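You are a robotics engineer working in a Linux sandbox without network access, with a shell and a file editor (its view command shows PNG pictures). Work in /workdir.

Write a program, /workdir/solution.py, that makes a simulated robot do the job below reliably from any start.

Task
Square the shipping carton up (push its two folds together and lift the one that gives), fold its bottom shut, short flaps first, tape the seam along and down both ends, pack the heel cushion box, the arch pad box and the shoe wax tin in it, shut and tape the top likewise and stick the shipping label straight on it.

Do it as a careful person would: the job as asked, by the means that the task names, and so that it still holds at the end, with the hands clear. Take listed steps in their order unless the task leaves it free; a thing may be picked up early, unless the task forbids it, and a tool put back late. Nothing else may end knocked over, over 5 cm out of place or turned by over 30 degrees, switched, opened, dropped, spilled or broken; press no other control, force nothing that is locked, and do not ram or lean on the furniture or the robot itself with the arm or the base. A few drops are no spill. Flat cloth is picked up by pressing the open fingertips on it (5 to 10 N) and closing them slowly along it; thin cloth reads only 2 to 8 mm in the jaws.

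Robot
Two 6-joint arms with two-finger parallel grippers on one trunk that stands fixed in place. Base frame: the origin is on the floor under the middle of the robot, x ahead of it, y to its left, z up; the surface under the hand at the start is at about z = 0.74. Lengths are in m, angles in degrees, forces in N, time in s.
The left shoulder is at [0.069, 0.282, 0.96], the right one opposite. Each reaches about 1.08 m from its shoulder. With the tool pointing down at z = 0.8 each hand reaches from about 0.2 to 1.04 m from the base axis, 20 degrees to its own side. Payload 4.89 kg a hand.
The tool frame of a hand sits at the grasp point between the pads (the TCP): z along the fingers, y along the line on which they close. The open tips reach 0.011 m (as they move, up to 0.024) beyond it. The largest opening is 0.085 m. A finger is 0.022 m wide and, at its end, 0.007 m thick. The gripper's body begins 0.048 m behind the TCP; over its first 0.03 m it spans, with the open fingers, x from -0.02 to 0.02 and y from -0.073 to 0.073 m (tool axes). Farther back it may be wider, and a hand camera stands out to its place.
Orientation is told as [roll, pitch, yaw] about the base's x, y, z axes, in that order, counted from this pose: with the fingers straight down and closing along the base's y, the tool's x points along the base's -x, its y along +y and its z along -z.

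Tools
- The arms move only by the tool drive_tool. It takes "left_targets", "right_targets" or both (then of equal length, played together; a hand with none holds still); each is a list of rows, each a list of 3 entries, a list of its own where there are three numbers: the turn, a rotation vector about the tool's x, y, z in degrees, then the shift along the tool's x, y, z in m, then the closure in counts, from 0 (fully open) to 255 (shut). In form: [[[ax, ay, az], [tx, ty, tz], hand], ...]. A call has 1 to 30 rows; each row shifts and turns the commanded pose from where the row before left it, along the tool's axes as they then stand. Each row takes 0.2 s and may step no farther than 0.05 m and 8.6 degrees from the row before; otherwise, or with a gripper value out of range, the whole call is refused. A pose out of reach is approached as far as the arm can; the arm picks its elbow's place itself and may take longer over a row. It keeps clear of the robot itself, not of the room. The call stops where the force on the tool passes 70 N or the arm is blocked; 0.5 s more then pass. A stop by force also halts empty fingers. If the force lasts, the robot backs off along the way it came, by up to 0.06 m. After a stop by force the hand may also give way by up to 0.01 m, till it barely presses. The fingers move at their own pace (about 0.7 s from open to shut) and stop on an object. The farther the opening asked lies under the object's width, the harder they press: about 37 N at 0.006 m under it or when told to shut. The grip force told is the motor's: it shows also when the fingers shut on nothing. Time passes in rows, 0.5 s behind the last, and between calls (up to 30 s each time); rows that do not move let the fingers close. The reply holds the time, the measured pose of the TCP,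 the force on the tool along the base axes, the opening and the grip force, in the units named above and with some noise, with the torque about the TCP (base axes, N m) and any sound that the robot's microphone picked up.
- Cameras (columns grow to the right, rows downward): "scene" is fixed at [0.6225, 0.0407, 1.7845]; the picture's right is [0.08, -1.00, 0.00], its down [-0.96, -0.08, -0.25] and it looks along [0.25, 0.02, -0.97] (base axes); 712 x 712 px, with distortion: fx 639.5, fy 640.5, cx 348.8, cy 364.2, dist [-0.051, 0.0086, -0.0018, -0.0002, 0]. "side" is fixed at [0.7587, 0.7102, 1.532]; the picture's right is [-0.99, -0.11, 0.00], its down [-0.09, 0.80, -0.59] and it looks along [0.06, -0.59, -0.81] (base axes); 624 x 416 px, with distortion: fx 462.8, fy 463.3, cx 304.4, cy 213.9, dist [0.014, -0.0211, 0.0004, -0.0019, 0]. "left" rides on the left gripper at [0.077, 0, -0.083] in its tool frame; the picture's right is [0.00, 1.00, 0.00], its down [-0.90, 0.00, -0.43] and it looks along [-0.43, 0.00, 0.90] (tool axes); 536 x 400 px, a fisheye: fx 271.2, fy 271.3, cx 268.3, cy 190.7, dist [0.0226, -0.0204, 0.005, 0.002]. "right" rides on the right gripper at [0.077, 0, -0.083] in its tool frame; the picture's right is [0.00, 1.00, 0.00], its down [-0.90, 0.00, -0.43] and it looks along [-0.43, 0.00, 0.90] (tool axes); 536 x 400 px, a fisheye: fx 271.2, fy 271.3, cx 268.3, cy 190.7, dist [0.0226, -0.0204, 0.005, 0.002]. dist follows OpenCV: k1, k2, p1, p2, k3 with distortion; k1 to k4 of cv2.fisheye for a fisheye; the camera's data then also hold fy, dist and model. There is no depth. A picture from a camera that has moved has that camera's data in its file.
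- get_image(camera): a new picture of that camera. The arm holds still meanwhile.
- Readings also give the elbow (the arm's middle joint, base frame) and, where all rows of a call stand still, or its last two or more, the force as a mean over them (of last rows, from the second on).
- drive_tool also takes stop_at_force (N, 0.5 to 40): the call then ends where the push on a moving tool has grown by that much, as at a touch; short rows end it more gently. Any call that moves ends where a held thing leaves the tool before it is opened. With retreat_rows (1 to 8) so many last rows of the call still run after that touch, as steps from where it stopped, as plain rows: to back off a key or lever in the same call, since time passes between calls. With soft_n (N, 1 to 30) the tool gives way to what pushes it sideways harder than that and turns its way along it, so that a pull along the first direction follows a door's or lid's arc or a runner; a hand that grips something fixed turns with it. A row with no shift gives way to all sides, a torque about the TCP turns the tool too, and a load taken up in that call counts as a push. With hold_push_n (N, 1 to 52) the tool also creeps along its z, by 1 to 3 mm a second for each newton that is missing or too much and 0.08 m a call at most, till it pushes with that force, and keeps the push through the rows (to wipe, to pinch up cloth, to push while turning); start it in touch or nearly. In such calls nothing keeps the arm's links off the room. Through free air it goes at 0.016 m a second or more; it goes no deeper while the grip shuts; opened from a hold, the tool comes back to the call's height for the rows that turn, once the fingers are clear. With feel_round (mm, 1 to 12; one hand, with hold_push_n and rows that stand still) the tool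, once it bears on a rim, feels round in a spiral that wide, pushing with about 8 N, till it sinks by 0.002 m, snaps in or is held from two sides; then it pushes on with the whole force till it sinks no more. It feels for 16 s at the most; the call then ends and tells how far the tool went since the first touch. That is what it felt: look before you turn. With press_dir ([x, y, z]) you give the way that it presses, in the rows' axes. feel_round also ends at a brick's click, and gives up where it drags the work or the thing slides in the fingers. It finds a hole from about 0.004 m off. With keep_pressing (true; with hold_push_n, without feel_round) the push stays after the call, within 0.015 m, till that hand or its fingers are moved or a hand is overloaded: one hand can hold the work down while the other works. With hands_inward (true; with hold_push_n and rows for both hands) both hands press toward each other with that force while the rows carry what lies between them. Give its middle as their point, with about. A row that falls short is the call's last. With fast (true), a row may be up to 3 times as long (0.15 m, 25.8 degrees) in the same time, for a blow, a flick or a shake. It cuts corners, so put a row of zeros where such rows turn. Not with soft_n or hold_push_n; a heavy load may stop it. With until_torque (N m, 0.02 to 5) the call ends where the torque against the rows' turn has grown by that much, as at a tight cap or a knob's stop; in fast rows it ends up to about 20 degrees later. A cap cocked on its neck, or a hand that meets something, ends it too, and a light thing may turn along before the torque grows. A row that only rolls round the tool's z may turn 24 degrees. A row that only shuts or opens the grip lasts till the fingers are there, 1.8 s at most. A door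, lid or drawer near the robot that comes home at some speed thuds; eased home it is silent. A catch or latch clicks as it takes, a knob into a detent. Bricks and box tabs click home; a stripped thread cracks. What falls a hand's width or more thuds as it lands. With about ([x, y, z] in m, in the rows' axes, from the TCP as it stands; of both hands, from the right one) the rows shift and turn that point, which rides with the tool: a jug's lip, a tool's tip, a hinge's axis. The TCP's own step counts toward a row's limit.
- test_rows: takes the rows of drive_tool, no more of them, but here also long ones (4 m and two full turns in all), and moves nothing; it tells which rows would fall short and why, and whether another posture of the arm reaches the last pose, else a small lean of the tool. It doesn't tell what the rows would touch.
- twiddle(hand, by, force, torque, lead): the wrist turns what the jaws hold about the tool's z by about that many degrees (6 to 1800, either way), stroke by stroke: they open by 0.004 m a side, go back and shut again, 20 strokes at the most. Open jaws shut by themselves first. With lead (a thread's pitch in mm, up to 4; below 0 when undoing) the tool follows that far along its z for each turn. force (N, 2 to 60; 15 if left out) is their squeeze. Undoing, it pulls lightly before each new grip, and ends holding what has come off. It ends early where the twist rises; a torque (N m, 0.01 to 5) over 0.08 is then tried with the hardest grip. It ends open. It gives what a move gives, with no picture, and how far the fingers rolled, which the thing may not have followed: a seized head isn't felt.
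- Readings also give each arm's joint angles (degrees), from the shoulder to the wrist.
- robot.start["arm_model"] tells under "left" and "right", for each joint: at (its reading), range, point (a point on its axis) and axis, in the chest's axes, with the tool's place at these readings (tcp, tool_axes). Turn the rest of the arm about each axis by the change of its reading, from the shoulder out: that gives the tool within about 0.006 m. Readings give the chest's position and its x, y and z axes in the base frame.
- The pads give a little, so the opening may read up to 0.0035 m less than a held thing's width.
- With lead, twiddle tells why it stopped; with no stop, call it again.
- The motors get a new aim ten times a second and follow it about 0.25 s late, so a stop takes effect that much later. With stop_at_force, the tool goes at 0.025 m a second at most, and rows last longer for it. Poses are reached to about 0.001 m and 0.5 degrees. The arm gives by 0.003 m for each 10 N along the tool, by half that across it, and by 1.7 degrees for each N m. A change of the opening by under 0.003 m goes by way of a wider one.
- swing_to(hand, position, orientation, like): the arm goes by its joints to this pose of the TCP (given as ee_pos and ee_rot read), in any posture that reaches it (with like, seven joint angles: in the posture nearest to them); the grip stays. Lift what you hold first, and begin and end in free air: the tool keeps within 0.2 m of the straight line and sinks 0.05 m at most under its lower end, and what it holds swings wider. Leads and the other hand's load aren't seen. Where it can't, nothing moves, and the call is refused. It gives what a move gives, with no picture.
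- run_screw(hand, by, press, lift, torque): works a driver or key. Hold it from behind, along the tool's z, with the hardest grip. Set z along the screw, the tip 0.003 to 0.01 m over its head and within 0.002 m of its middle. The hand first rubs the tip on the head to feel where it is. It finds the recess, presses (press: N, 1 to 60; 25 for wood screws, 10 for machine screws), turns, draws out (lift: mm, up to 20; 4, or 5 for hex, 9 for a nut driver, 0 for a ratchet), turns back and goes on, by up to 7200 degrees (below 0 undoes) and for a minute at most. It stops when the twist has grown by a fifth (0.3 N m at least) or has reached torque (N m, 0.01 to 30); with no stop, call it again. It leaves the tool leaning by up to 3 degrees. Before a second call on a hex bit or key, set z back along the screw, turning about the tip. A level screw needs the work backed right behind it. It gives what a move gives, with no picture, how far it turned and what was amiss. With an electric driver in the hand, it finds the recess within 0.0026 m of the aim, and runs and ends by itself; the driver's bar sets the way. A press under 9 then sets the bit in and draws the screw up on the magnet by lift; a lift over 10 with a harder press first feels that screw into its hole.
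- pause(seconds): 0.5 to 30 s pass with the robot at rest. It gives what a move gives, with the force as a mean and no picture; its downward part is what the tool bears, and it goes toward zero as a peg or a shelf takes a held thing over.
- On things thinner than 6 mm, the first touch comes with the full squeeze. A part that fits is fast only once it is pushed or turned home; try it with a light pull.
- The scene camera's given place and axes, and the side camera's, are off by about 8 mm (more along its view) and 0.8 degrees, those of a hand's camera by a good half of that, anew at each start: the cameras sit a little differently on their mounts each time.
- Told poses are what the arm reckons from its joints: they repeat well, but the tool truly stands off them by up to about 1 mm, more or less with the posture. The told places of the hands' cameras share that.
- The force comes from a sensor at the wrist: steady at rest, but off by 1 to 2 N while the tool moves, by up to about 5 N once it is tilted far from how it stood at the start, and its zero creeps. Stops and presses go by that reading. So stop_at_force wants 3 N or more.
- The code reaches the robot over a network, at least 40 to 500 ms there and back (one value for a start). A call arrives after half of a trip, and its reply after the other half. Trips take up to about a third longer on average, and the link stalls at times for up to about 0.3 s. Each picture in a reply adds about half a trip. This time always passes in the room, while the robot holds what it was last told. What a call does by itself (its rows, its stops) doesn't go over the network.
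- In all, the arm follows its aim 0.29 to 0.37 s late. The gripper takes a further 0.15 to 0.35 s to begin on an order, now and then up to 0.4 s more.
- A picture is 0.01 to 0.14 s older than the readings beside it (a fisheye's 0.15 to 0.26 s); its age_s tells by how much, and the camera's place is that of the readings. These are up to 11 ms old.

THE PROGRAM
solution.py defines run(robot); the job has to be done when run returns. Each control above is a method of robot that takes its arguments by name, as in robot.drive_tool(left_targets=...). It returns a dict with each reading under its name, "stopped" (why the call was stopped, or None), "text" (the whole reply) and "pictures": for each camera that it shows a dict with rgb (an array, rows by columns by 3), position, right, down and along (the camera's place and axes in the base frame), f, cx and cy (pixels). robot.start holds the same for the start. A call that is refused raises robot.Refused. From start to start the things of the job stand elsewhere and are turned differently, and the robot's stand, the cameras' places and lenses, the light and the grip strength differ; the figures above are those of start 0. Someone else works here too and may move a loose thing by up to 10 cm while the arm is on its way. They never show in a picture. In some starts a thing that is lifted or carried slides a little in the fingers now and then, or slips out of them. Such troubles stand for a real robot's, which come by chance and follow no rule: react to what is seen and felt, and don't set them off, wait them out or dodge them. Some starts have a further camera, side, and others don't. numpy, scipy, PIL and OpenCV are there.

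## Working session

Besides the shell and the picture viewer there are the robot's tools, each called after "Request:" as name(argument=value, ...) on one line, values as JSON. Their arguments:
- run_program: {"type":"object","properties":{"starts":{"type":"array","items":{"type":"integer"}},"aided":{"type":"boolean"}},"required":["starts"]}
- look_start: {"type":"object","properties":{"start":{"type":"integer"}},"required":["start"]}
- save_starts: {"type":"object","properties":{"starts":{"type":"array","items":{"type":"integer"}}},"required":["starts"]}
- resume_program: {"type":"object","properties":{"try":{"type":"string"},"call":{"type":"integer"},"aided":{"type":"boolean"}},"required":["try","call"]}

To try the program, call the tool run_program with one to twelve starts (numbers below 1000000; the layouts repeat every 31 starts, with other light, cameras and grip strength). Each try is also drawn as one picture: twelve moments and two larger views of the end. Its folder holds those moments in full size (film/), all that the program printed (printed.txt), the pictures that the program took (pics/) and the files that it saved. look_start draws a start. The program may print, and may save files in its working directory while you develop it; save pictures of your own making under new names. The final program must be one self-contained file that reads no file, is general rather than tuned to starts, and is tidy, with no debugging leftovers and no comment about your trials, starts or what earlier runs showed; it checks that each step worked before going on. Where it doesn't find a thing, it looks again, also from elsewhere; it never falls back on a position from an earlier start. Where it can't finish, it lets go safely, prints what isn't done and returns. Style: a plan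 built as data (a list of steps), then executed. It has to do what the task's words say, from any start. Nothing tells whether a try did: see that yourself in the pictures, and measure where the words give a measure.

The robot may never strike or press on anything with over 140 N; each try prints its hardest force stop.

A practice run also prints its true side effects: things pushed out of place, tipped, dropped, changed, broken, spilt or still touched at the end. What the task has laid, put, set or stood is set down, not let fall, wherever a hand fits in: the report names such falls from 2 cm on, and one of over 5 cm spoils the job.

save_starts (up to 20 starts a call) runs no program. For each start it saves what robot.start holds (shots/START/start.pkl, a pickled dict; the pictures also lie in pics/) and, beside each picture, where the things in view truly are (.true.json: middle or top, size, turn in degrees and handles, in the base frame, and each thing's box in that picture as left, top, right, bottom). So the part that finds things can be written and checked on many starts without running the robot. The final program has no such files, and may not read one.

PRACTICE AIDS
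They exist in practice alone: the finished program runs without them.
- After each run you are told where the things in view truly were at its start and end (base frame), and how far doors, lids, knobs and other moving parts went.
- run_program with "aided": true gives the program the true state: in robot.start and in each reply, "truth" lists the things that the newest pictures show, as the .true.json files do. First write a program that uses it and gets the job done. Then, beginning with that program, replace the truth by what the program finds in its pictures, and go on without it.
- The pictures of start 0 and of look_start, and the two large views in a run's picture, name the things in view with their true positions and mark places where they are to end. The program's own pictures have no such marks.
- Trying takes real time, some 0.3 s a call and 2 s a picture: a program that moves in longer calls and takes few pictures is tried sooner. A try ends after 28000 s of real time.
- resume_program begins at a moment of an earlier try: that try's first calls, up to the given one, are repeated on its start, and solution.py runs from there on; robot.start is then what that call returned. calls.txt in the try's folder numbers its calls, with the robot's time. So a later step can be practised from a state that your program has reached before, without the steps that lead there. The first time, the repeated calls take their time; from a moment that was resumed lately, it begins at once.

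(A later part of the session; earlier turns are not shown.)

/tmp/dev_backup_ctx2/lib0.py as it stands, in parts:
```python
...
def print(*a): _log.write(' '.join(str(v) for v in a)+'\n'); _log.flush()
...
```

```bash
cd /workdir && sed -n 1,330p dev/job.py
```

```text
# -------------------------------------------------------------- hand poses

WORK_X, WORK_YAW = 0.735, 50
GIVE = 0.00044
ACROSS = yawed(-90) @ DOWN
PARKED = {hand: Pose(vec(0.62, 0.42 * SIDE[hand], 1.08), DOWN, OPEN) for hand in HANDS}
GUN_GRASP = Pose(vec(-0.185, 0.035, 0), frame(vec(sind(10), 0, -cosd(10)), X), 0.0)
GUN_BALLS = np.vstack([balls_along((0, 0, -0.016), (0, 0, 0.016), 0.011),
                       balls_along((-0.16, 0.035, 0), (-0.28, 0.035, 0), 0.016),
                       *(balls_along((-0.025, 0.02, k), (-0.06, 0.04, k), 0.016) for k in (-0.012, 0.012)),
                       np.c_[block(ROLL, (0.08, 0.08, 0.034), form=ROUND)[:, ::2].reshape(-1, 3), np.full(30, 0.014)]])

# The right wall's angle as the carton opens, the right hand's lean and the push of both hands in N.
OPENING_ARC = ((10, 4, 32), (18, 2, 25), (25, 0, 20), (35, -5, 16), (50, -10, 11), (65, -15, 7))
BESIDE_FOLDS, OPENING_SHIFT = (0, 4, -7), 0.025

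# The roller's way: along the seam and over the top face in mm, and the gun's steepness.
TAPE_UP = ((-117, -40, 100), (-117, -4, 100), (-118, 5, 97), (-115, 10, 93), (-109, 11, 88), (-106, 7, 85), (-80, 6, 83))
TAPE_FIRST_HALF = ((-50, 6, 80), (-20, 6, 75))
TAPE_SECOND_HALF = ((30, 5, 55), (80, 4.5, 34), (95, 5, 8), (108, 4.5, 2))
TAPE_ROUND_EDGE = ((117, 0, 0), (121, -7, 0), (122, -14, 0))
TAPE_START, TAPE_END, TAPE_BASE = (-122, -55, 100), (122, -50, 0), 0.0012

# The label's pinched end as it is laid: angle and distance from its far edge, and the hand's pitch.
LABEL_ARC = ((55, 0.135, 30), (51, 0.12, 30), (45, 0.119, 28), (32, 0.12, 28), (20, 0.121, 28), (12, 0.121, 28),
             (7, 0.119, 28))
LABEL_PINCH, LABEL_ASIDE = 0.016, 0.038


def touch_pose(point, normal, R, o=0.0):
    """The fingertips just touch the plane through a point, from the side that its normal faces."""
    return Pose.tip(point + normal * (0.011 * abs(R[:, 0] @ normal) + (0.007 + o / 2) * abs(R[:, 1] @ normal)), R, o)


def leaning(lean, camera):
    """Axes of a hand that points down, its wrist leaning toward a level vector by its length in degrees."""
    angle = np.linalg.norm(lean)
    return frame(-Z * cosd(angle) - lean * (sind(angle) / max(angle, 1e-9)), camera)


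def flap_pose(hinge, out, angle, radius, R, o=0.0, away=0.0):
    """The fingertips on the outside of a flap that is folded inward by an angle."""
    along, normal = Z * cosd(angle) - out * sind(angle), out * cosd(angle) + Z * sind(angle)
    return touch_pose(hinge + along * radius + normal * (BOARD + away), normal, R, o)


def wall_pose(hand, splay, pitch, flip, raised, away):
    """Both fingertips against an end wall, as seen from the middle of the carton."""
    out = Y * SIDE[hand]
    R = frame(vec(cosd(pitch), 0, -sind(pitch)) * cosd(splay) - out * sind(splay), out * flip)
    return Pose.tip(out * (HALF_LENGTH + away) + R[:, 0] * flip * 0.011 + raised, R, 0.05)


def fold_poses(angle, lean, push, pitch=0):
    """The hands at the two folds of the lying carton, as seen from the middle of its lowest wall."""
    R = rot(X, lean) @ rot(Y, -pitch) @ ACROSS
    fold = vec(0, -LENGTH / 2 - WIDTH * cosd(angle), BOARD + WIDTH * sind(angle))
    overlap = 0.006 * (angle > 0) + 0.026 * sind(pitch)
    return {'left': Pose.tip(vec(0, LENGTH / 2 + 0.013 - push * GIVE, 0.0015), ACROSS, 0.052),
            'right': Pose.tip(fold - R[:, 0] * (0.013 - push * GIVE) + R[:, 2] * overlap, R, 0.052)}


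def bending_pose(angle, pitch, away=0.0):
    """The right fingertips against the right wall of the lying carton."""
    along, out = vec(0, -cosd(angle), sind(angle)), vec(0, -sind(angle), -cosd(angle))
    tip = along * WIDTH - Y * 0.014 - Z * 0.02 if angle < 90 else along * 0.16 + out * 0.003 - Y * 0.011
    return Pose.tip(vec(0, -LENGTH / 2 - away, 0.003) + tip, rot(Y, -pitch) @ ACROSS)


def roller_pose(along, up, steepness):
    """The hand that holds the gun's roller at a place given in mm, as seen from the middle of the seam."""
    nose = -vec(cosd(steepness), 0, sind(steepness))
    return GUN_GRASP.placed(vec(along / 1000, 0, up / 1000 + TAPE_BASE), np.column_stack([nose, np.cross(Y, nose), Y]))


def pinch_pose(point, ahead, pitch, o=0.0):
    """One finger under a sheet and one over it."""
    return Pose.tip(point, frame(ahead * cosd(pitch) - Z * sind(pitch), np.cross(ahead, Z))).opened(o)


def at(origin, Q, station):
    return {hand: pose.placed(origin, Q) for hand, pose in station.items()}


# --------------------------------------------------------------------- job

def require(condition, complaint):
    if not condition:
        raise Failure(complaint)


class Job:
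    """The steps of the job. Each one looks, acts, and checks what it did."""

    def __init__(self, robot):
        self.rig = Rig(robot)
        self.bench = Bench(self.rig)
        self.carton = self.bench.carton
        self.held = dict.fromkeys(HANDS)
        self.taken_at = dict.fromkeys(HANDS)

    def survey(self):
        self.bench.survey()

    def room_at(self, balls, place):
        moved = moved_balls(balls, vec(place[0], place[1], TABLE), yawed(place[2]))
        return self.rig.room_gap(moved, ('bench', 'carton'))

    # ---- squaring up

    def sliding_way(self):
        """Places through which the flat carton slides to where the hands have room at its folds; none if they have."""
        start = self.carton.place[:3]
        corners = block(Z * 0.004, (2 * (LONG_HINGE + FLAP), LENGTH + WIDTH + BOARD, 0))[0]
        rim = np.vstack([balls_along(a, b, 0.002) for a, b in zip(corners, np.roll(corners, 1, 0))])
        hands = np.vstack([moved_balls(hand_balls(pose.o), pose.p + Y * WIDTH / 2, pose.R)
                           for pose in fold_poses(*BESIDE_FOLDS).values()])
        needed = np.vstack([rim, hands[hands[:, 2] < 0.12]])
        if 0.735 < start[0] < 0.81 and abs(start[2]) < 10 and self.room_at(needed, start) > 0.008:
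            return []

        def merit(place):
            return (min(self.room_at(needed, place), 0.018) - 0.05 * abs(place[0] - 0.75) - 0.0002 * abs(place[2])
                    - 0.02 * abs(place[1] - 0.04))

        goal = vec(*max(product(np.arange(0.75, 0.812, 0.015), start[1] + np.arange(-0.1, 0.1, 0.004), (-7, 0, 7)), key=merit))
        nudges = np.array(list(product((0, -0.004, 0.004, -0.008, 0.008), (0, -0.004, 0.004, -0.008, 0.008), [0])))
        way = [start]
        for left in range(max(4, int(abs(goal[2] - start[2]) / 3)) + 2, 1, -1):
            ahead = way[-1] + (goal - way[-1]) / left
            way.append(ahead + max(nudges, key=lambda n: min(self.room_at(rim, ahead + n), 0.008) - 0.1 * np.abs(n).sum()))
        return way[1:] + [goal]

    def make_room(self):
        """Slides the flat carton, under the fingertips, to where both folds can be reached."""
        rig, carton, way = self.rig, self.carton, self.sliding_way()

        def press(place, height, spots):
            return at(vec(place[0], place[1], TABLE + height), yawed(place[2]),
                      {h: Pose.tip(vec(-spots[1], spots[0] * SIDE[h], 0), ACROSS, 0.052) for h in HANDS})

        if not way:
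            return
        spots = rig.choose([(0.15, 0), (0.15, 0.05), (0.15, 0.09), (0.12, 0.09), (0.1, 0.1)],
                           lambda spots: [press(place, 0.1, spots) for place in (carton.place, way[-1])])
        self.bench.approach(carton, lambda: press(carton.place, 0.1, spots))
        way = self.sliding_way() or way[-1:]
        rig.move(press(carton.place, 0.025, spots))
        rig.move(*(press(place, 0.004, spots) for place in (carton.place, *way)), step=0.01, turn=3)
        rig.move(press(way[-1], 0.02, spots), press(way[-1], 0.1, spots))
        carton.place[:3] = way[-1]
        self.bench.find(carton)
        require(np.abs((carton.place[:3] - way[-1]) * (1, 1, 0.002)).max() < 0.006, 'the carton did not slide along')

    def open_up(self):
        """Pushes the two folds together and lifts the one that gives."""
        rig, carton = self.rig, self.carton

        def folds(angle, lean, push, pitch=0, shifted=0.0, up=0.0):
            origin = carton.front() + carton.axes() @ vec(0, -OPENING_SHIFT * shifted, up)
            return at(origin, carton.axes(), fold_poses(angle, lean, push, pitch))

        def arc(pitch):
            return [folds(*way, pitch * ramp(way[0], 18, 50), ramp(way[0], 25, 50)) for way in OPENING_ARC]

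        self.bench.approach(carton, lambda: folds(*BESIDE_FOLDS, up=0.11))
        pitch = rig.choose((0, 10, 20, 30), arc, ['carton', 'bench', 'order board'], enough=0.012)
        rig.move(folds(*BESIDE_FOLDS, up=0.02))
        lifted = folds(0, 4, 10)
        lifted['right'] += carton.axes() @ vec(0, 0.001, 0.03)
        rig.move(folds(*BESIDE_FOLDS), folds(0, 4, 9), lifted, step=0.007)
        rig.move(arc(pitch)[0], step=0.003, dwell=2)
        rig.move(*arc(pitch)[1:], step=0.012)
        rig.pause(3)
        rig.move(folds(50, -10, 0, pitch, 1), folds(35, -5, -10, pitch, 1), folds(28, 0, -20, pitch, 1, 0.03), step=0.02)
        carton.place[:2] -= OPENING_SHIFT * carton.axes()[:2, 1]
        carton.place, carton.opened = carton.sheared(35), True
        self.bench.map_room()
        self.bench.find(carton)
        require(carton.place[3] > 22, 'the carton did not open')

    def set_square(self):
        """Holds the carton by a flap and bends its walls past square, so that they spring back to it."""
        rig, carton = self.rig, self.carton
        R = rot(Y, -55) @ DOWN

        def pin(back, up):
            return at(carton.front(), carton.axes(), {'left': touch_pose(vec(-0.105 - back, -0.015, BOARD + up), Z, R)})

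        def bend(angle, pitch, away=0.0, up=0.0):
            return at(carton.front() + Z * up, carton.axes(), {'right': bending_pose(angle, pitch, away)})

        pitch = rig.choose((15, 25, 35), lambda pitch: [{**pin(0, 0.02), **bend(a, pitch)} for a in (60, 90, 131)], ['carton'])
        self.bench.approach(carton, lambda: {**pin(0.08, 0.04), **bend(carton.place[3], pitch, 0.02, 0.07)}, margin=0.02)
        start = carton.place[3]
        rig.move({**pin(0.035, 0.012), **bend(start, pitch, 0.02, 0.03)}, {**pin(0, 0.008), **bend(start, pitch, 0.012)},
                 step=0.03)
        rig.move(pin(0, -0.0045), step=0.005, dwell=1)
        rig.move(*(bend(angle, pitch) for angle in np.linspace(start, 131, 10)), step=0.035)
        rig.pause(8)
        rig.move(*(bend(angle, pitch) for angle in (120, 105, 90, 75)), bend(65, pitch, 0.02), step=0.035)
        rig.move({**pin(0, 0.012), **bend(65, pitch, 0.03, 0.03)}, pin(0.08, 0.04))
        carton.place = carton.sheared(82)
        self.bench.map_room()
        self.bench.find(carton)
        require(abs(carton.place[3] - 90) < 14, 'the carton does not stay square')

    # ---- turning the carton

    def work_place(self):
        """The place on the bench with the most room round the standing carton."""
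        probe = np.array([[0, 0, 0.04, 0], [0.05, 0, 0.04, 0]])
        y = max(np.arange(-0.08, 0.16, 0.005),
                key=lambda y: min(self.room_at(probe, (WORK_X, y, 0)), 0.225) - 0.1 * abs(y - 0.04))
        return vec(WORK_X, y)

    def carry(self, tipped, yaw):
        """Takes the carton between both hands and sets it down at the work place, tipped and turned."""
        rig, carton = self.rig, self.carton
        tip, place, grips = tipped - carton.tipped, self.work_place(), {}

        def way():
            corners = all_corners(carton.shape(90, *carton.place[4:])) - Z * carton.height(90)
            frames = []
            for share, lift in [(0, 0)] + [(f, 0.014) for f in np.linspace(0, 1, 13)] + [(1, -0.0015)]:
                Q = yawed(carton.place[2] + (yaw - carton.place[2]) * share) @ rot(Y, tip * share)
                xy = carton.place[:2] + (place - carton.place[:2]) * share
                frames.append((np.r_[xy, TABLE + lift - (corners @ Q[2]).min()], Q))
            return frames

        def hold(frame, away, grips):
            return at(*frame, {h: wall_pose(h, *grip, away) for h, grip in grips.items()})

        def stations(frames, grips):
            return [hold(frames[0], 0.03, grips), hold(frames[-1], 0.025, grips)] + [hold(f, 0, grips) for f in frames[::2]]

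        def ready():
            frames = way()
            raised = rot(Y, -tip) @ Z * 0.012 * (tipped == TOP_UP)
            options = list(product((45, 35, 55, 28, 65), (45, 55, 35, 65, 25) if tip else (60, 75, 45, 90), (1, -1), [raised]))
            grips.clear()
            for hand in HANDS:
                grips[hand] = rig.choose(options, lambda grip: stations(frames, {**grips, hand: grip}), ['carton'])
            return hold(frames[0], 0.03, grips)

        self.bench.approach(carton, ready)
        frames = way()
        rig.move(hold(frames[0], -0.005, grips), step=0.01, dwell=1)
        rig.move(*(hold(frame, -0.005, grips) for frame in frames[1:-1]), dwell=1)
        rig.move(hold(frames[-1], -0.005, grips), hold(frames[-1], 0.025, grips), step=0.007)
        carton.place[:4], carton.tipped = (*place, yaw, 90), tipped
        if tip:
            carton.place[4:] = FLAPS_OPEN
        self.bench.map_room()
        self.bench.find(carton)
        require(np.abs((carton.place[:3] - (*place, yaw)) * (1, 1, 0.003)).max() < 0.03, 'the carton did not go along')

    def keep_in_place(self):
        """Brings the carton back if it has left the work place."""
        if np.abs((self.carton.place[:3] - (*self.work_place(), WORK_YAW)) * (1, 1, 0.004)).max() > 0.035:
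            self.carry(self.carton.tipped, WORK_YAW)

    # ---- flaps

    def fold_short_flaps(self, angle):
        """Bends both short flaps past flat, so that they stay down."""
        rig, carton = self.rig, self.carton

        def flap(hand, pitch, angle, away=0.0):
            origin, Q = carton.top()
            out = Q[:, 0] * SIDE[hand]
            return flap_pose(origin + out * LENGTH / 2 + Z * (SHORT_HINGE - HALF_HEIGHT), out, angle, 0.06,
                             rot(Y, -pitch) @ leaning(out * 15, out), away=away)

        def flaps(angle, away=0.0):
            return {hand: flap(hand, pitch, angle, away) for hand, pitch in pitches.items()}

        self.keep_in_place()
        pitches = {h: rig.choose((15, 22, 30), lambda pitch: [{h: flap(h, pitch, a, 0.025)} for a in (0, 40, 80)], ['carton'])
                   for h in HANDS}
        self.bench.approach(carton, lambda: flaps(0, 0.025))
        rig.move(flaps(0), *(flaps(a) for a in np.linspace(15, angle, 9)))
        rig.pause(4)
        rig.move(*(flaps(a) for a in np.linspace(angle - 15, 40, 5)), flaps(30, 0.03))
        carton.place[4:] = SHORT_FOLDED
        self.bench.map_room()
        self.bench.find(carton)
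        require(carton.place[4] > 45, 'the short flaps do not stay down')

    def fold_long_flaps(self):
        """Holds the short flaps down and folds the long ones over them."""
        rig, carton = self.rig, self.carton

        def press(height):
            R = leaning(Y * (1 + 12 * ramp(height, 0.03, 0.11)), -Y)
            return {'left': touch_pose(vec(0, -0.04 + 0.02 * ramp(height, 0.03, 0.11), height), Z, R, OPEN).placed(*carton.top())}

        def flap(hand, angle, away=0.0, lean=None):
            out, radius = -Y * SIDE[hand], {'left': 0.08, 'right': 0.084}[hand]
            R = leaning(leans[hand] if lean is None else lean, out)
            pose = flap_pose(out * WIDTH / 2 - Z * 0.001, out, angle, radius - (radius - 0.055) * angle / 90, R, 0.05, away)
            return {hand: pose.placed(*carton.top())}

        self.keep_in_place()
        leans = {'right': Y * 22, 'left': rig.choose([vec(along, -15, 0) for along in (0, 10, 20, 30)],
                                                     lambda lean: [flap('left', a, 0.02, lean) for a in (0, 45, 90)], ['carton'])}
        self.bench.approach(carton, lambda: {**press(0.11), **flap('right', 0, 0.025)})
        rig.move(press(0.03), press(-0.028), step=0.025, dwell=1)
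        rig.move(*(flap('right', a) for a in (0, 8, 16, 25, 35, 45, 60, 75, 90)), flap('right', 90, -0.004))
        rig.move(press(0.125))
        rig.travel(flap('left', 0, 0.02))
        rig.move(*(flap('left', a) for a in np.linspace(0, 92, 9)))
        rig.pause(4)
        rig.move(*({**flap('left', a, away), **flap('right', a, away)} for a, away in ((70, 0), (50, 0), (35, 0.03))))
        carton.place[4:] = LONG_FOLDED
        self.bench.map_room()
        self.bench.find(carton)
        require(carton.place[5] > 35, 'the long flaps do not stay down')

    # ---- taking and setting down

    def take(self, hand, thing, grasps, width, balls):
        """Picks a thing up by one of its grasps; where reach is short, the hand leans and the thing tilts into it."""
        rig, opening, chosen = self.rig, width + min(0.033, 0.07 - width), []

        def reach(grasp, roll):
            pose = grasp.placed(thing.foot(), thing.axes())
            return Pose(pose.p, pose.R @ rot(X, roll), opening)
```

```bash
cd /workdir && sed -n 331,700p dev/job.py
```

```text
        def hover():
            options = [(grasp, roll) for roll in (0, -5, 5, -10, 10) for grasp in grasps]
            chosen[:] = rig.choose(options, lambda option: [{hand: reach(*option).back(d)} for d in (0, 0.08)],
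                                   [thing.name, 'order board', 'bench'], enough=0.006)
            return {hand: reach(*chosen).back(0.08)}

        self.bench.approach(thing, hover)
        pose = reach(*chosen)
        rig.move({hand: pose.back(0.05)}, {hand: pose}, step=0.02)
        rig.grip(**{hand: 0.0})
        require(abs(rig.opening(hand) - width) < 0.007, 'the %s is not in the fingers' % thing.name)
        self.held[hand], self.taken_at[hand] = Held(thing, chosen[0]), pose
        rig.load[hand] = moved_balls(balls, *chosen[0].inverse())
        self.bench.things.remove(thing)
        self.bench.map_room()
        rig.move({hand: rig.aim[hand] + Z * 0.015}, {hand: rig.aim[hand] + vec(-0.01, 0, 0.07)}, step=0.025)

    def check_hold(self, hand):
        """Sees how the thing sits in the hand."""
        held = self.held[hand]
        views = self.bench.shoot(hand)
        held.pose = self.rig.measured(hand)
        fit = refine(held, held.place, views)
        if fit.share > 0.5:
            held.place = fit.place

    def set_down(self, hand, pose):
        """Lowers the held thing from over its place until it stands, and opens the fingers as the pose says."""
        rig, held = self.rig, self.held[hand]
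        shut = held.carrying(pose).opened(0.0)
        rig.move({hand: shut + Z * 0.012}, step=0.025, dwell=1)
        rig.move({hand: shut - Z * 0.008}, step=0.004, stop_at_force=3.5)
        self.held[hand] = rig.load[hand] = None
        rig.grip(**{hand: pose.o})
        self.bench.things.append(held.thing)

    def put_back(self, hand):
        rig, pose, other = self.rig, self.taken_at[hand], HANDS[hand == 'left']
        rig.travel({other: PARKED[other], hand: pose.opened(0.0) + vec(-0.01, 0, 0.06)})
        self.check_hold(hand)
        self.set_down(hand, pose)
        rig.move({hand: rig.aim[hand].back(0.08)})
        self.bench.map_room()

    # ---- taping

    def tape(self):
        """Holds the long flaps shut and runs a strip up one end, along the seam and down the other end."""
        rig, bench, carton = self.rig, self.bench, self.carton

        def hold(height, o):
            return {'left': touch_pose(vec(0.06, 0, height), Z, leaning(X * 20, X), o).placed(*carton.top())}

        self.keep_in_place()
        self.take('right', bench.gun, [GUN_GRASP + Z * GUN_HEIGHT], 0.022, GUN_BALLS + (0, 0, GUN_HEIGHT, 0))
        bench.approach(carton, lambda: hold(0.11, OPEN))
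        rig.move(hold(0.06, OPEN), hold(0.004, 0.065), hold(-0.009, 0.065), step=0.014)
        carton.place[4:] = FLAPS_SHUT
        bench.map_room()
        self.lay_strip()
        self.put_back('right')
        self.check_tape()
        carton.bottom_shut = True

    def lay_strip(self):
        rig, (origin, Q), offset = self.rig, self.carton.top(), np.zeros(3)

        def roller(way_point):
            return {'right': self.held['right'].carrying(roller_pose(*(way_point + offset)).placed(origin, Q))}

        def steady(height, along, lean):
            return {'left': touch_pose(vec(along, -0.068, height), Z, leaning(-Y * lean, -Y)).placed(origin, Q)}

        def roll(way, step):
            rig.move(*(roller(way_point) for way_point in way), step=step, turn=6, dwell=2)

        rig.travel(roller(TAPE_START - X * 25))
        self.check_hold('right')
        roll([TAPE_START - X * 12], 0.012)
        idle_force, idle_torque, reach, push = rig.force('right'), rig.torque('right'), 0.0, 0.0
        while push < 5.6:
            require(reach < 22, 'the roller does not meet the carton')
            reach += min(5.0, (6.6 - push) * 1.2) * (push > 0 or reach > 0) + 1e-3
            roll([TAPE_START + X * reach], 0.006)
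            push = (rig.torque('right') - idle_torque) @ Q[:, 1] / 0.175
        offset[0] = reach - push * 1.2
        roll(TAPE_UP, 0.008)
        require(rig.heard('rip'), 'the tape did not take hold')
        offset[1] = np.clip(((rig.force('right') - idle_force)[2] - 10) * 0.35, -4, 4)
        roll(TAPE_FIRST_HALF, 0.012)
        rest = [roller(way_point) for way_point in TAPE_FIRST_HALF[-1:] + TAPE_SECOND_HALF + (TAPE_END,)]
        spot = rig.choose(list(product((0, -0.03, 0.03), (15, 25, 35))),
                          lambda spot: [{**steady(0, *spot), **station} for station in rest], ['carton'])
        rig.move({'left': rig.aim['left'].back(0.04).opened(OPEN) + Q[:, 0] * 0.02})
        rig.travel(steady(0.03, *spot), margin=0.015)
        rig.move(steady(-0.005, *spot), step=0.012)
        roll(TAPE_SECOND_HALF, 0.012)
        offset[:2] = offset[0] + offset[1], 0
        roll(TAPE_ROUND_EDGE, 0.005)
        offset[0] += np.clip(((rig.force('right') - idle_force) @ Q[:, 0] - 5.5) * 0.35, -3, 3)
        roll([TAPE_END], 0.008)
        for steepness in (42, 52, 56, 60, 64):
            roll([TAPE_END + vec(2, 0, steepness)], 0.008)
            if rig.heard('snap'):
                break
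        rig.move({**roller(TAPE_END + vec(30, 0, steepness)), **steady(0.05, *spot)}, step=0.015)

    def check_tape(self):
        """Looks for the strip along the seam and on both end walls, and for flaps that stay shut."""
        bench, carton = self.bench, self.carton
        azimuths = {'left': (140, 120, 160), 'right': (300, 285, 270)}
        self.rig.travel(bench.viewpoints(carton.top()[0], HANDS, 0, azimuths, 0.26, 0.2))
        views = bench.shoot('scene', *HANDS)
        if not bench.locate(carton, views):
            views += bench.find(carton)
        bench.map_room()
        require(carton.place[5] > 80, 'the flaps do not stay shut')
        origin, Q = carton.top()
        spots = [(vec(along, 0, 0), Z) for along in np.linspace(-0.1, 0.1, 7)]
        spots += [(vec(end * HALF_LENGTH, 0, -depth), X * end) for end in (-1, 1) for depth in (0.015, 0.03)]
        for spot, normal in spots:
            points = origin + (spot + np.outer((-0.055, -0.008, 0.008, 0.055), Y)) @ Q.T
            contrasts = [view.tape_contrast(points, Q @ normal) for view in views]
            require(max((c for c in contrasts if c is not None), default=1) > 0.12, 'the tape does not cover the seam')

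    # ---- packing

    def pack(self, name, along, across, camera, lean):
        """Sets an article on the carton's floor, at a place given from its middle."""
        rig, bench, carton, article = self.rig, self.bench, self.carton, self.bench.goods[name]
        width, grasp = article.size[1], Pose(Z * 0.028, leaning(-Y * lean, Y * camera), 0.0)
        turns = range(0, 360, 15) if isinstance(article, Tin) else (90, 270)
        corners = all_corners(article.shape(article.place[3]))

        def stowed():
            return (grasp + vec(along, across, 2 * BOARD)).placed(carton.foot(), carton.top()[1])

        self.keep_in_place()
        grasps = sorted((grasp.placed(Z * article.place[3], yawed(turn)) for turn in turns),
                        key=lambda option: np.linalg.norm(turn_between(article.axes() @ option.R, stowed().R)))
        self.take('left', article, grasps, width, np.c_[corners, np.full(len(corners), 0.002)])
        bench.approach(carton, lambda: {'left': stowed() + Z * 0.215})
        self.check_hold('left')
        rig.move({'left': self.held['left'].carrying(stowed() + Z * 0.21)})
        self.set_down('left', stowed().opened(width + 0.012))
        rig.move({'left': rig.aim['left'] + Z * 0.05}, {'left': rig.aim['left'] + Z * 0.22}, step=0.035)
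        article.place = np.r_[stowed().p[:2], carton.place[2], 2 * BOARD]
        bench.settled.append(article)
        bench.map_room()
        require(bench.locate(article, bench.shoot('left', 'scene'), firmness=2), 'the %s is not in the carton' % name)
        bench.things.remove(article)
        bench.map_room()

    # ---- labelling

    def label(self):
        """Peels the label off the feeder, lays it along one top flap and presses it on."""
        rig, bench, carton, feeder = self.rig, self.bench, self.carton, self.bench.feeder
        edge = vec(-LABEL_LENGTH / 2, LABEL_ASIDE, TAPE_BASE)

        def peel(ahead, up, o=0.0):
            point = vec(LABEL_PINCH - LABEL_LENGTH / 2 + ahead, 0, FEEDER_HEIGHT + 0.0005 + up)
            return {'right': pinch_pose(point, X, 20, o).placed(feeder.foot(), feeder.axes())}

        def lay(angle, distance, pitch):
            return {'right': pinch_pose(edge + vec(cosd(angle), 0, sind(angle)) * distance, -X, pitch).placed(*carton.top())}

        def press(along, height):
            R = leaning(vec(-8, -8, 0), -X)
            return {'left': touch_pose(edge + vec(along, 0, height), Z, R, 0.05).placed(*carton.top())}

        def dabs(*spots):
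            return [press(along, height) for along in spots for height in (0.01, -0.004, -0.004, 0.01)]

        self.keep_in_place()
        bench.approach(feeder, lambda: peel(-0.05, 0.004, 0.03), margin=0.015)
        rig.move(peel(0, 0.002, 0.03), step=0.015)
        rig.move(peel(0, 0.006), dwell=4, may_stop=True)
        bench.settled.append(feeder)
        rig.move(*(peel(*way) for way in ((0, 0.01), (0.001, 0.02), (0.005, 0.04), (0.012, 0.06), (0.02, 0.09), (0.02, 0.13))),
                 step=0.012)
        rig.load['right'] = balls_along((0, 0, 0.07), (0, 0, 0.1), 0.05)
        bench.approach(carton, lambda: {**bench.viewpoints(carton.top()[0], ['left'], 0, {'left': (60, 80, 40)}, 0.24, 0.17),
                                        **lay(60, 0.16, 30)})
        rig.load['right'] = None
        rig.move(*(lay(*way) for way in LABEL_ARC), step=0.009)
        rig.travel(press(0.023, 0.03), margin=0.015)
        rig.move(*dabs(0.023, 0.06)[:-1], step=0.012)
        loose = rig.aim['right'].opened(0.008) + Z * 0.001
        rig.move({'right': loose}, dwell=3, may_stop=True)
        rig.move({'right': loose.back(0.04)}, {'right': loose.back(0.08) + Z * 0.03}, step=0.008)
        rig.move(press(0.06, 0.01), *dabs(0.095, 0.122), press(0.122, 0.06), step=0.012)
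        self.check_label()

    def check_label(self):
        bench, carton = self.bench, self.carton
        views = bench.find(carton)
        origin, Q = carton.top()
        label = Label('label', *(origin + Q[:, 1] * LABEL_ASIDE)[:2], carton.place[2] + 90, origin[2] - TABLE + 0.001)
        require(bench.locate(label, views), 'the label is not on the carton')
        require(abs(wrap(label.place[2] - carton.place[2], 90)) < 5, 'the label is not straight')

    # ---- ending

    def withdraw(self):
        self.rig.travel(PARKED)


Step = namedtuple('Step', 'title action arguments', defaults=((),))

PLAN = [
    Step('find the things on the bench', Job.survey),
    Step('make room at the folds of the carton', Job.make_room),
    Step('push the folds together and lift one', Job.open_up),
    Step('set the carton square', Job.set_square),
    Step('stand it bottom up', Job.carry, (BOTTOM_UP, 0)),
    Step('turn its bottom seam to the gun', Job.carry, (BOTTOM_UP, WORK_YAW)),
    Step('fold the short bottom flaps', Job.fold_short_flaps, (125,)),
    Step('fold the long bottom flaps', Job.fold_long_flaps),
    Step('tape the bottom', Job.tape),
    Step('lay the carton on its side', Job.carry, (TURNED, 0)),
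    Step('stand it top up', Job.carry, (TOP_UP, 0)),
    Step('turn its top seam to the gun', Job.carry, (TOP_UP, WORK_YAW)),
    Step('pack the heel cushion box', Job.pack, ('heel cushion box', 0.036, -0.027, 1, 3)),
    Step('pack the arch pad box', Job.pack, ('arch pad box', -0.036, -0.022, 1, 4)),
    Step('pack the shoe wax tin', Job.pack, ('shoe wax tin', 0.036, 0.058, -1, 8)),
    Step('fold the short top flaps', Job.fold_short_flaps, (120,)),
    Step('fold the long top flaps', Job.fold_long_flaps),
    Step('tape the top', Job.tape),
    Step('stick the label on', Job.label),
    Step('take the hands away', Job.withdraw),
]


def run(robot):
    job = Job(robot)
    for number, step in enumerate(PLAN):
        try:
            step.action(job, *step.arguments)
        except Failure as failure:
            print('Could not %s: %s.' % (step.title, failure))
            print('Not done: %s.' % '; '.join(later.title for later in PLAN[number:]))
            return
```

```bash
cd /workdir && cat dev/dbg.py; cat tools/vt.py; cat tools/last.sh; ls runs; ls runs/026* | head -30; cat tools/dry2.py
```

```text
# ---- development helpers
_log=open('log.txt','w')
def print(*a): _log.write(' '.join(str(v) for v in a)+'\n'); _log.flush()
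np.set_printoptions(precision=4,suppress=True,linewidth=200)
def show(r,tag='',hs=HANDS):
    l=r.reading; out='%s t=%.1f'%(tag,l['t'])
    for h in hs: out+=' |%s %s F%s o%.1f'%(h[0],' '.join('%.1f'%(v*1000) for v in l[h+'_ee_pos']),' '.join('%.1f'%v for v in l[h+'_contact_force']),l[h+'_opening']*1000)
    if l.get('stopped'): out+=' STOP '+str(l['stopped'])[:110]
    for ln in l['text'].split('\n'):
        if 'sound' in ln or 'hear' in ln: out+=' '+ln
    print(out)
def truth(r):
    if not r.reading.get('truth') and r.reading['text']=='': return {'shipping carton':{'centre':[0.681,-0.011,0.881],'yaw':-39,'tilt':0}}
    T=r.reading.get('truth') or []
    return {t['name']:t for t in T}
WATCH=['shipping carton']
def tell(r,tag=''):
    o=[]
    for n,t in truth(r).items():
        m=n.replace('shipping ','').replace('carton ','')
        if 'now' in t and abs(t['now'])<0.6: pass
        elif 'now' in t: o.append('%s=%.0f'%(''.join(w[0] for w in m.split()),t['now']))
        elif n in WATCH: o.append('%s%s y%s t%s'%(m,t['centre'],t.get('yaw'),t.get('tilt')))
    print('  T',tag,' '.join(sorted(o)))
def pic(r,cam):
    x=r.robot.get_image(camera=cam)
    if 'left_ee_pos' in x: r.reading=x
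    return x['pictures'][cam]
def guarded(f):
    def run(robot):
        r=Rig(robot)
        try: f(r)
        except Failure as e:
            print('FAIL',e); show(r); print([l for l in r.reading['text'].split('\n') if 'reach' in l]); tell(r); pic(r,'side')
    return run
def room2(r):
    r.room={'table':Box((1.1,0,TABLE-0.1),EYE,(1.05,3,0.2)),'feeder':Box((0.712,-0.34,0.778),EYE,(0.145,0.12,0.076)),
      'gun':Box((0.888,-0.405,0.769),EYE,(0.125,0.31,0.058)),'board':Box((0.865,0.37,0.765),rot(Z,9),(0.15,0.22,0.05)),'card':Box((1.2,0,0.9),EYE,(0.25,0.7,0.32))}
import pickle,sys,time,glob,json
exec(open('/workdir/dev/core.py').read()); exec(open('/workdir/dev/sight.py').read())
np.set_printoptions(precision=1,suppress=True,linewidth=200)
TR=pickle.load(open('/workdir/tools/truth.pkl','rb'))
def draw(view,rgb,parts,others=(),reach=0.004,scale=2,crop=True):
    im=cv2.resize(rgb,None,fx=scale,fy=scale,interpolation=cv2.INTER_CUBIC).astype(np.float32)
    im*=0.6+0.4*cv2.resize(view.free,im.shape[1::-1])[...,None]; im=im.clip(0,255).astype(np.uint8)
    for m in measured_marks([view],parts,others,reach):
        for p,e,f,s in zip(view.project(m.points),m.edge,m.found,m.seen):
            P=lambda q:(int((q[0]+.5)*scale*16-8),int((q[1]+.5)*scale*16-8))
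            if abs(p).max()>3000: continue
            cv2.circle(im,P(p),20,(255,255,255) if f else (255,0,0) if s else (0,0,255),-1,cv2.LINE_AA,4)
            if f: cv2.circle(im,P(e),14,(255,0,255),-1,cv2.LINE_AA,4)
    return im
def montage(ims,cols,name='a',size=None):
    h=max(i.shape[0] for i in ims); w=max(i.shape[1] for i in ims)
    ims=[np.pad(i,((0,h-i.shape[0]),(0,w-i.shape[1]),(0,0))) for i in ims]
    while len(ims)%cols: ims.append(ims[0]*0)
    cv2.imwrite(f'/workdir/v/{name}.png',np.vstack([np.hstack(ims[i:i+cols]) for i in range(0,len(ims),cols)])[...,::-1])
def around(view,im,P,half,scale=2):
    u=(view.project(P)*scale).astype(int); im=np.pad(im,((half*3,half*3),(half*3,half*3),(0,0))); u=np.clip(u,-half,np.array(im.shape[1::-1])-5*half)+half*3
    return im[u[1]-half:u[1]+half,u[0]-half:u[0]+half]
def load027(s):
    V=pickle.load(open(f'/workdir/runs/027_start{s}/views.pkl','rb')); fixes={n:np.zeros(6) for n in CAMERA_SLACK}; mats={}; views=[]; T=dict(TR[s])
    for c,p,aim,t,rd in V:
        arms=np.vstack([arm_balls(h,joints(h,Pose(*aim[h])),aim[h][2]) for h in HANDS]); v=View(c,p,arms,fixes,mats); v.rgb=p['rgb']; views.append(v); T.update(t)
    return views,fixes,mats,T
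S27=[0,3,8,9,13,16,17,22,23,26,28,29]
def true_flat(T):
    t=T['shipping carton inside']; y=t['yaw']+90; Q=yawed(y)
    c=np.array(t['top'])+Q@vec(0.045,-0.09,0)
    return vec(c[0],c[1],y)
def goods(): return [Article('heel cushion box',(0.11,0.052,0.036),'blue'),Article('arch pad box',(0.12,0.046,0.03),'yellow'),Article('shoe wax tin',(0.056,0.056,0.025),'red',ROUND)]
def true_place(th,T):
    t=T.get(th.name)
    if not t: return None
    c=np.array(t['centre']); y=t['yaw']
    if isinstance(th,Gun): c=c-yawed(y)@vec(-0.1425,0.0515,0)
    if isinstance(th,Feeder): y+=90
    return vec(c[0],c[1],y)
def perr(th,T):
    p=true_place(th,T)
    if p is None: return np.full(3,np.nan)
    d=th.place[:3]-p; d[2]=wrap(d[2],th.symmetry); return d*(1e3,1e3,1)
#!/bin/bash
# last.sh cols scale [pattern]
d=$(ls -d /workdir/runs/*/ | tail -1); echo $d; cat $d/log.txt | cut -c1-260; tail -5 $d/printed.txt | cut -c1-200
python3 /workdir/tools/grid.py a ${1:-3} ${2:-0.8} $(ls $d/pics/*${3}*.png | grep -v /000_)
003_start2
004_start2
005_start2
006_start2
007_start2
008_start2
009_start2
010_start2
011_start2
012_start2
013_start2
014_start2
015_start2
016_start2
017_start2
018_start2
019_start2
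020_start2
021_start2
022_start2
023_start2
024_start2
025_start2
026_start2
027_start0
027_start13
027_start16
027_start17
027_start22
027_start23
027_start26
027_start28
027_start29
027_start3
027_start8
027_start9
calls.txt
film
film.png
log.txt
pics
printed.txt
solution.py
# dry2.py starts... : kinematic dry run of the whole plan with stubbed vision
import sys,os,time,pickle,builtins
src=''.join(open('/workdir/dev/%s.py'%n).read() for n in('core','sight','scene','job'))
exec(compile(src,'solution.py','exec'))
TR=pickle.load(open('/workdir/tools/truth2.pkl','rb')); np.set_printoptions(precision=3,suppress=True,linewidth=200)
VERB=os.environ.get('V'); LIM=float(os.environ.get('LIM',0.003))
class Fake:
    def __init__(s,st):
        s.t=0; s.n=0; s.pics=0; s.P={h:Pose(st[h+'_ee_pos'],Rotation.from_euler('xyz',st[h+'_ee_rot'],degrees=True).as_matrix()@DOWN,st[h+'_opening']) for h in HANDS}; s.job=None; s.tq=0; s.start=s.rd(); s.notes={}; s.width=None
    def rd(s):
        d={'t':s.t,'stopped':None,'text':'heard: rip, snap'}; s.tq+=0.6
        for h in HANDS:
            d[h+'_ee_pos']=s.P[h].p.tolist(); d[h+'_ee_rot']=Rotation.from_matrix(s.P[h].R@DOWN).as_euler('xyz',degrees=True).tolist(); d[h+'_opening']=s.P[h].o; d[h+'_contact_force']=[0,0,0]; d[h+'_ft_torque']=[-s.tq*.64,-s.tq*.77,0]
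            if s.job and s.width and s.width[0]==h and s.P[h].o<s.width[1]: d[h+'_opening']=s.width[1]
        return d
    def pause(s,seconds): s.t+=seconds+0.3; return s.rd()
    def drive_tool(s,left_targets=None,right_targets=None,**kw):
        T={h:t for h,t in zip(HANDS,(left_targets,right_targets)) if t}; s.n+=1; n=len(next(iter(T.values()))); worst={}; rig=s.job.rig
        f=sys._getframe().f_back; trav=False
        while f.f_code.co_name in('play','move','travel','grip','roll','approach'): trav|=f.f_code.co_name=='travel'; f=f.f_back
        for i in range(n):
            for h,t in T.items():
                a,d,g=t[i]; P=s.P[h]
                assert np.linalg.norm(d)<=0.05 and np.linalg.norm(a)<=8.6,(a,d)
                q0=joints(h,P); s.P[h]=P=Pose(P.p+P.R@d,P.R@Rotation.from_rotvec(np.radians(a)).as_matrix(),OPEN*(1-g/255)); q=joints(h,P)
                if slack(q)<-2: worst[h+' limit']=np.round(q)
                if np.abs(q-q0).max()>30: worst[h+' jump']=np.round(q-q0)
            if i%2 and i<n-1: continue
            B={h:rig.body(h,s.P[h].opened(max(s.P[h].o,s.width[1] if s.width and s.width[0]==h and rig.load[h] is not None else 0))) for h in HANDS}
            G={'arms':ball_gap(*B.values())}; G.update({h[0]+'-'+k:b.gap(B[h]) for h in T for k,b in rig.room.items()})
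            for k,v in G.items():
                if k[2:]=='carton' and not trav and f.f_code.co_name not in('pack','set_down'): continue
                if k[2:]=='bench' and f.f_code.co_name in('open_up','make_room','set_square','take','set_down','put_back'): continue
                if f.f_code.co_name in('take','set_down','put_back') and (k[2:] in('order board',) or f.f_code.co_name=='take' and k[2:]==f.f_locals['thing'].name and (n==1 or k[2]=='s')): continue
                if f.f_code.co_name=='set_down' and k[2:]=='carton': v=rig.room['carton'].gap(B[k[0]=='l' and 'left' or 'right'][lambda_(B[k[0]=='l' and 'left' or 'right'])]) if 0 else rig.room['carton'].gap((lambda b:b[b[:,2]>TABLE+0.035])(B['left' if k[0]=='l' else 'right']))
                if f.f_code.co_name=='label' and k=='r-label feeder': continue
                if v<LIM: worst[k]=round(float(min(v,worst.get(k,1))),4)
        s.t+=0.2*n+0.8
        if worst: print('   !!',s.title,'|',f.f_code.co_name,f.f_lineno,'travel' if trav else '',worst)
        return s.rd()
def true_places(b,T):
    t=T['shipping carton inside']; y=t['yaw']+90; c=np.array(t['top'])+yawed(y)@vec(0.045,-0.09,0); b.carton.place[:3]=c[0],c[1],y
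    ok=True
    for th,n in [(b.gun,'red tape gun'),(b.feeder,'shipping label'),(b.board,'arch pad box')]+[(g,g.name) for g in b.goods.values()]:
        t=T.get(n)
        if not t and n=='shipping label' and 'label feeder' in T: t=dict(T['label feeder']); t['centre']=np.array(t['centre'])-yawed(t['yaw']+90)@X*0.014
        if not t: print('missing',n); ok=False; continue
        c=np.array(t['centre']); y=t['yaw']
        if th is b.gun: c=c-yawed(y)@vec(-0.1425,0.0515,0)
        if th is b.feeder: y+=90
        th.place[:3]=c[0],c[1],y; b.things.append(th)
    b.things.append(b.carton); b.back=back_of_bench(max(1.02,b.gun.place[0]+0.07),b.carton.place[1]+0.27); b.map_room(); return ok
def shoot(self,*c): self.rig.pause(); self.rig.robot.t+=0.5*len(c); self.rig.robot.pics+=len(c); return []
Bench.shoot=shoot; Bench.locate=lambda *a,**k:True
Job.check_hold=lambda self,h: self.bench.shoot(h)
_take=Job.take
def take(self,hand,thing,grasp,width,*a): self.rig.robot.width=(hand,width); _take(self,hand,thing,grasp,width,*a)
Job.take=take
_sd=Job.set_down
def sd(self,*a): _sd(self,*a); self.rig.robot.width=None
Job.set_down=sd
_choose=Rig.choose
def choose(self,options,stations,ignore=(),enough=0.02):
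    o=_choose(self,options,stations,ignore,enough); l=self.leeway(stations(o),ignore)
    if (VERB or l<min(enough-0.004,0.008)) and not isinstance(o,Pose) and not(isinstance(o,tuple) and isinstance(o[0],Pose)): print('      choose',self.robot.title,o,'%.3f'%l)
    return o
Rig.choose=choose
if __name__=='__main__':
  for s in map(int,sys.argv[1:]):
    st=pickle.load(open(f'/workdir/shots/{s}/start.pkl','rb')); F=Fake(st); F.job=job=Job(F); t0=time.process_time(); print('== start',s); F.title='survey'
    job.rig.travel({h: camera_pose(vec(0.55, 0.03 + 0.3 * SIDE[h], 1.2), vec(0.82, 0.03 + 0.28 * SIDE[h], TABLE)) for h in HANDS})
    if not true_places(job.bench,TR[s]): continue
    print('   flat',job.carton.place[:3],'->',job.sliding_way()[-1:],'work',job.work_place())
    for step in PLAN[1:]:
        F.title=step.title; t1=F.t; c1=time.process_time()
        try: step.action(job,*step.arguments)
        except Failure as e:
            import traceback; print('   FAIL',step.title,e,[(f.name,f.lineno) for f in traceback.extract_tb(e.__traceback__)][1:]); break
        if VERB: print('   %-40s sim %.0f cpu %.1f'%(step.title,F.t-t1,time.process_time()-c1))
    print('   calls',F.n,'pics',F.pics,'sim',round(F.t),'cpu',round(time.process_time()-t0,1))
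```

```bash
cd /workdir && python3 -c "
import pickle,json,glob
s=pickle.load(open('shots/2/start.pkl','rb'))
print(s.keys())
f=glob.glob('shots/2/*scene*.true.json')+glob.glob('shots/2/pics/*scene*.true.json')
print(f)
for t in json.load(open(f[0])): print(t)
" 2>&1 | cut -c1-400 | head -60
```

```text
dict_keys(['stopped', 'text', 't', 'left_ee_pos', 'left_ee_rot', 'left_contact_force', 'left_ft_torque', 'left_opening', 'left_grip_force', 'left_joint angles', 'left_elbow', 'right_ee_pos', 'right_ee_rot', 'right_contact_force', 'right_ft_torque', 'right_opening', 'right_grip_force', 'right_joint angles', 'right_elbow', 'chest position', 'chest axes', 'pictures', 'arm_model'])
['shots/2/pics/000_scene.true.json']
time_s
things
```

```bash
cd /workdir && python3 -c "
import pickle,json,glob
for t in json.load(open('shots/2/pics/000_scene.true.json'))['things']: print(t)
" 2>&1 | cut -c1-330 | head -60; cat runs/026_start2/calls.txt | head; du -sh runs; df -h /workdir | tail -1
```

```text
{'name': 'shipping carton', 'centre': [0.788, 0.07, 0.742], 'size': [0.22, 0.101, 0.004], 'yaw': -90.0, 'tilt': 0, 'foot_top_z': [0.74, 0.743]}
{'name': 'heel cushion box', 'centre': [0.853, 0.449, 0.767], 'size': [0.11, 0.052, 0.036], 'yaw': -171.0, 'tilt': 0, 'foot_top_z': [0.749, 0.785], 'box': [135, 233, 186, 304]}
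{'name': 'shipping carton inside', 'top': [0.743, 0.07, 0.833], 'size': [0.208, 0.168], 'yaw': -90.0}
{'name': 'arch pad box', 'centre': [0.865, 0.37, 0.764], 'size': [0.12, 0.046, 0.03], 'yaw': -171.0, 'tilt': 0, 'foot_top_z': [0.749, 0.779], 'box': [181, 242, 228, 316]}
{'name': 'shoe wax tin', 'centre': [0.877, 0.292, 0.761], 'size': [0.056, 0.056, 0.025], 'yaw': -171.0, 'tilt': 0, 'foot_top_z': [0.749, 0.774], 'box': [232, 271, 265, 305]}
{'name': 'shipping label', 'centre': [0.709, -0.34, 0.815], 'size': [0.092, 0.138, 0.0], 'yaw': -90.0, 'tilt': 0, 'foot_top_z': [0.815, 0.816], 'box': [562, 468, 616, 566]}
{'name': 'shipping carton back bottom flap', 'centre': [0.692, -0.11, 0.752], 'handles': [[0.654, -0.146, 0.752]], 'moves': 'turns', 'axis': [0.0, -1.0, 0.0], 'pivot': [0.737, -0.11, 0.752], 'now': 0.0, 'shut_open': [90.0, 0.0], 'box': [359, 425, 475, 520]}
{'name': 'shipping carton right bottom flap', 'centre': [0.696, -0.13, 0.745], 'handles': [[0.658, -0.101, 0.744]], 'moves': 'turns', 'axis': [0.0, 1.0, -0.03], 'pivot': [0.741, -0.13, 0.745], 'now': -0.0, 'shut_open': [90.0, 0.0]}
{'name': 'shipping carton back wall', 'centre': [0.788, -0.11, 0.752], 'moves': 'turns', 'axis': [-1.0, 0.0, 0.0], 'pivot': [0.788, -0.22, 0.75], 'now': 178.0, 'shut_open': [90.0, 0.0], 'box': [376, 368, 519, 459]}
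{'name': 'shipping carton right wall', 'centre': [0.788, -0.13, 0.745], 'moves': 'turns', 'axis': [-1.0, 0.0, 0.0], 'pivot': [0.788, -0.04, 0.743], 'now': 2.0, 'shut_open': [90.0, 0.0]}
{'name': 'label feeder', 'centre': [0.723, -0.34, 0.777], 'size': [0.12, 0.118, 0.075], 'yaw': -90.0, 'tilt': 0, 'foot_top_z': [0.74, 0.815], 'box': [576, 465, 623, 554]}
{'name': 'shipping carton back top flap', 'centre': [0.884, -0.11, 0.752], 'handles': [[0.922, -0.11, 0.752]], 'moves': 'turns', 'axis': [0.0, 1.0, 0.0], 'pivot': [0.839, -0.11, 0.752], 'now': 0.0, 'shut_open': [90.0, 0.0], 'box': [399, 322, 532, 414]}
{'name': 'shipping carton right top flap', 'centre': [0.88, -0.13, 0.745], 'handles': [[0.918, -0.13, 0.745]], 'moves': 'turns', 'axis': [0.0, -1.0, 0.03], 'pivot': [0.835, -0.13, 0.745], 'now': -0.0, 'shut_open': [90.0, 0.0]}
{'name': 'shipping carton front bottom flap', 'centre': [0.692, 0.07, 0.742], 'handles': [[0.654, 0.106, 0.742]], 'moves': 'turns', 'axis': [0.0, 1.0, 0.0], 'pivot': [0.737, 0.07, 0.742], 'now': 0.0, 'shut_open': [90.0, 0.0], 'box': [259, 424, 378, 483]}
{'name': 'shipping carton left bottom flap', 'centre': [0.696, 0.09, 0.749], 'handles': [[0.658, 0.061, 0.75]], 'moves': 'turns', 'axis': [0.0, -1.0, 0.03], 'pivot': [0.741, 0.09, 0.749], 'now': 0.0, 'shut_open': [90.0, 0.0], 'box': [260, 385, 375, 471]}
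{'name': 'shipping carton left wall', 'centre': [0.788, 0.09, 0.749], 'moves': 'turns', 'axis': [-1.0, 0.0, 0.0], 'pivot': [0.788, 0.0, 0.75], 'now': 2.0, 'shut_open': [90.0, 0.0], 'box': [279, 334, 396, 421]}
1 3.6 s drive_tool
2 5.1 s drive_tool
3 6.2 s drive_tool
4 8.1 s drive_tool
5 9.2 s drive_tool
6 10.8 s drive_tool
7 11.9 s drive_tool
8 13.0 s drive_tool
9 14.1 s drive_tool
10 15.1 s drive_tool
278M	runs
/dev/vda        252G  1.9G   80G   3% /
```

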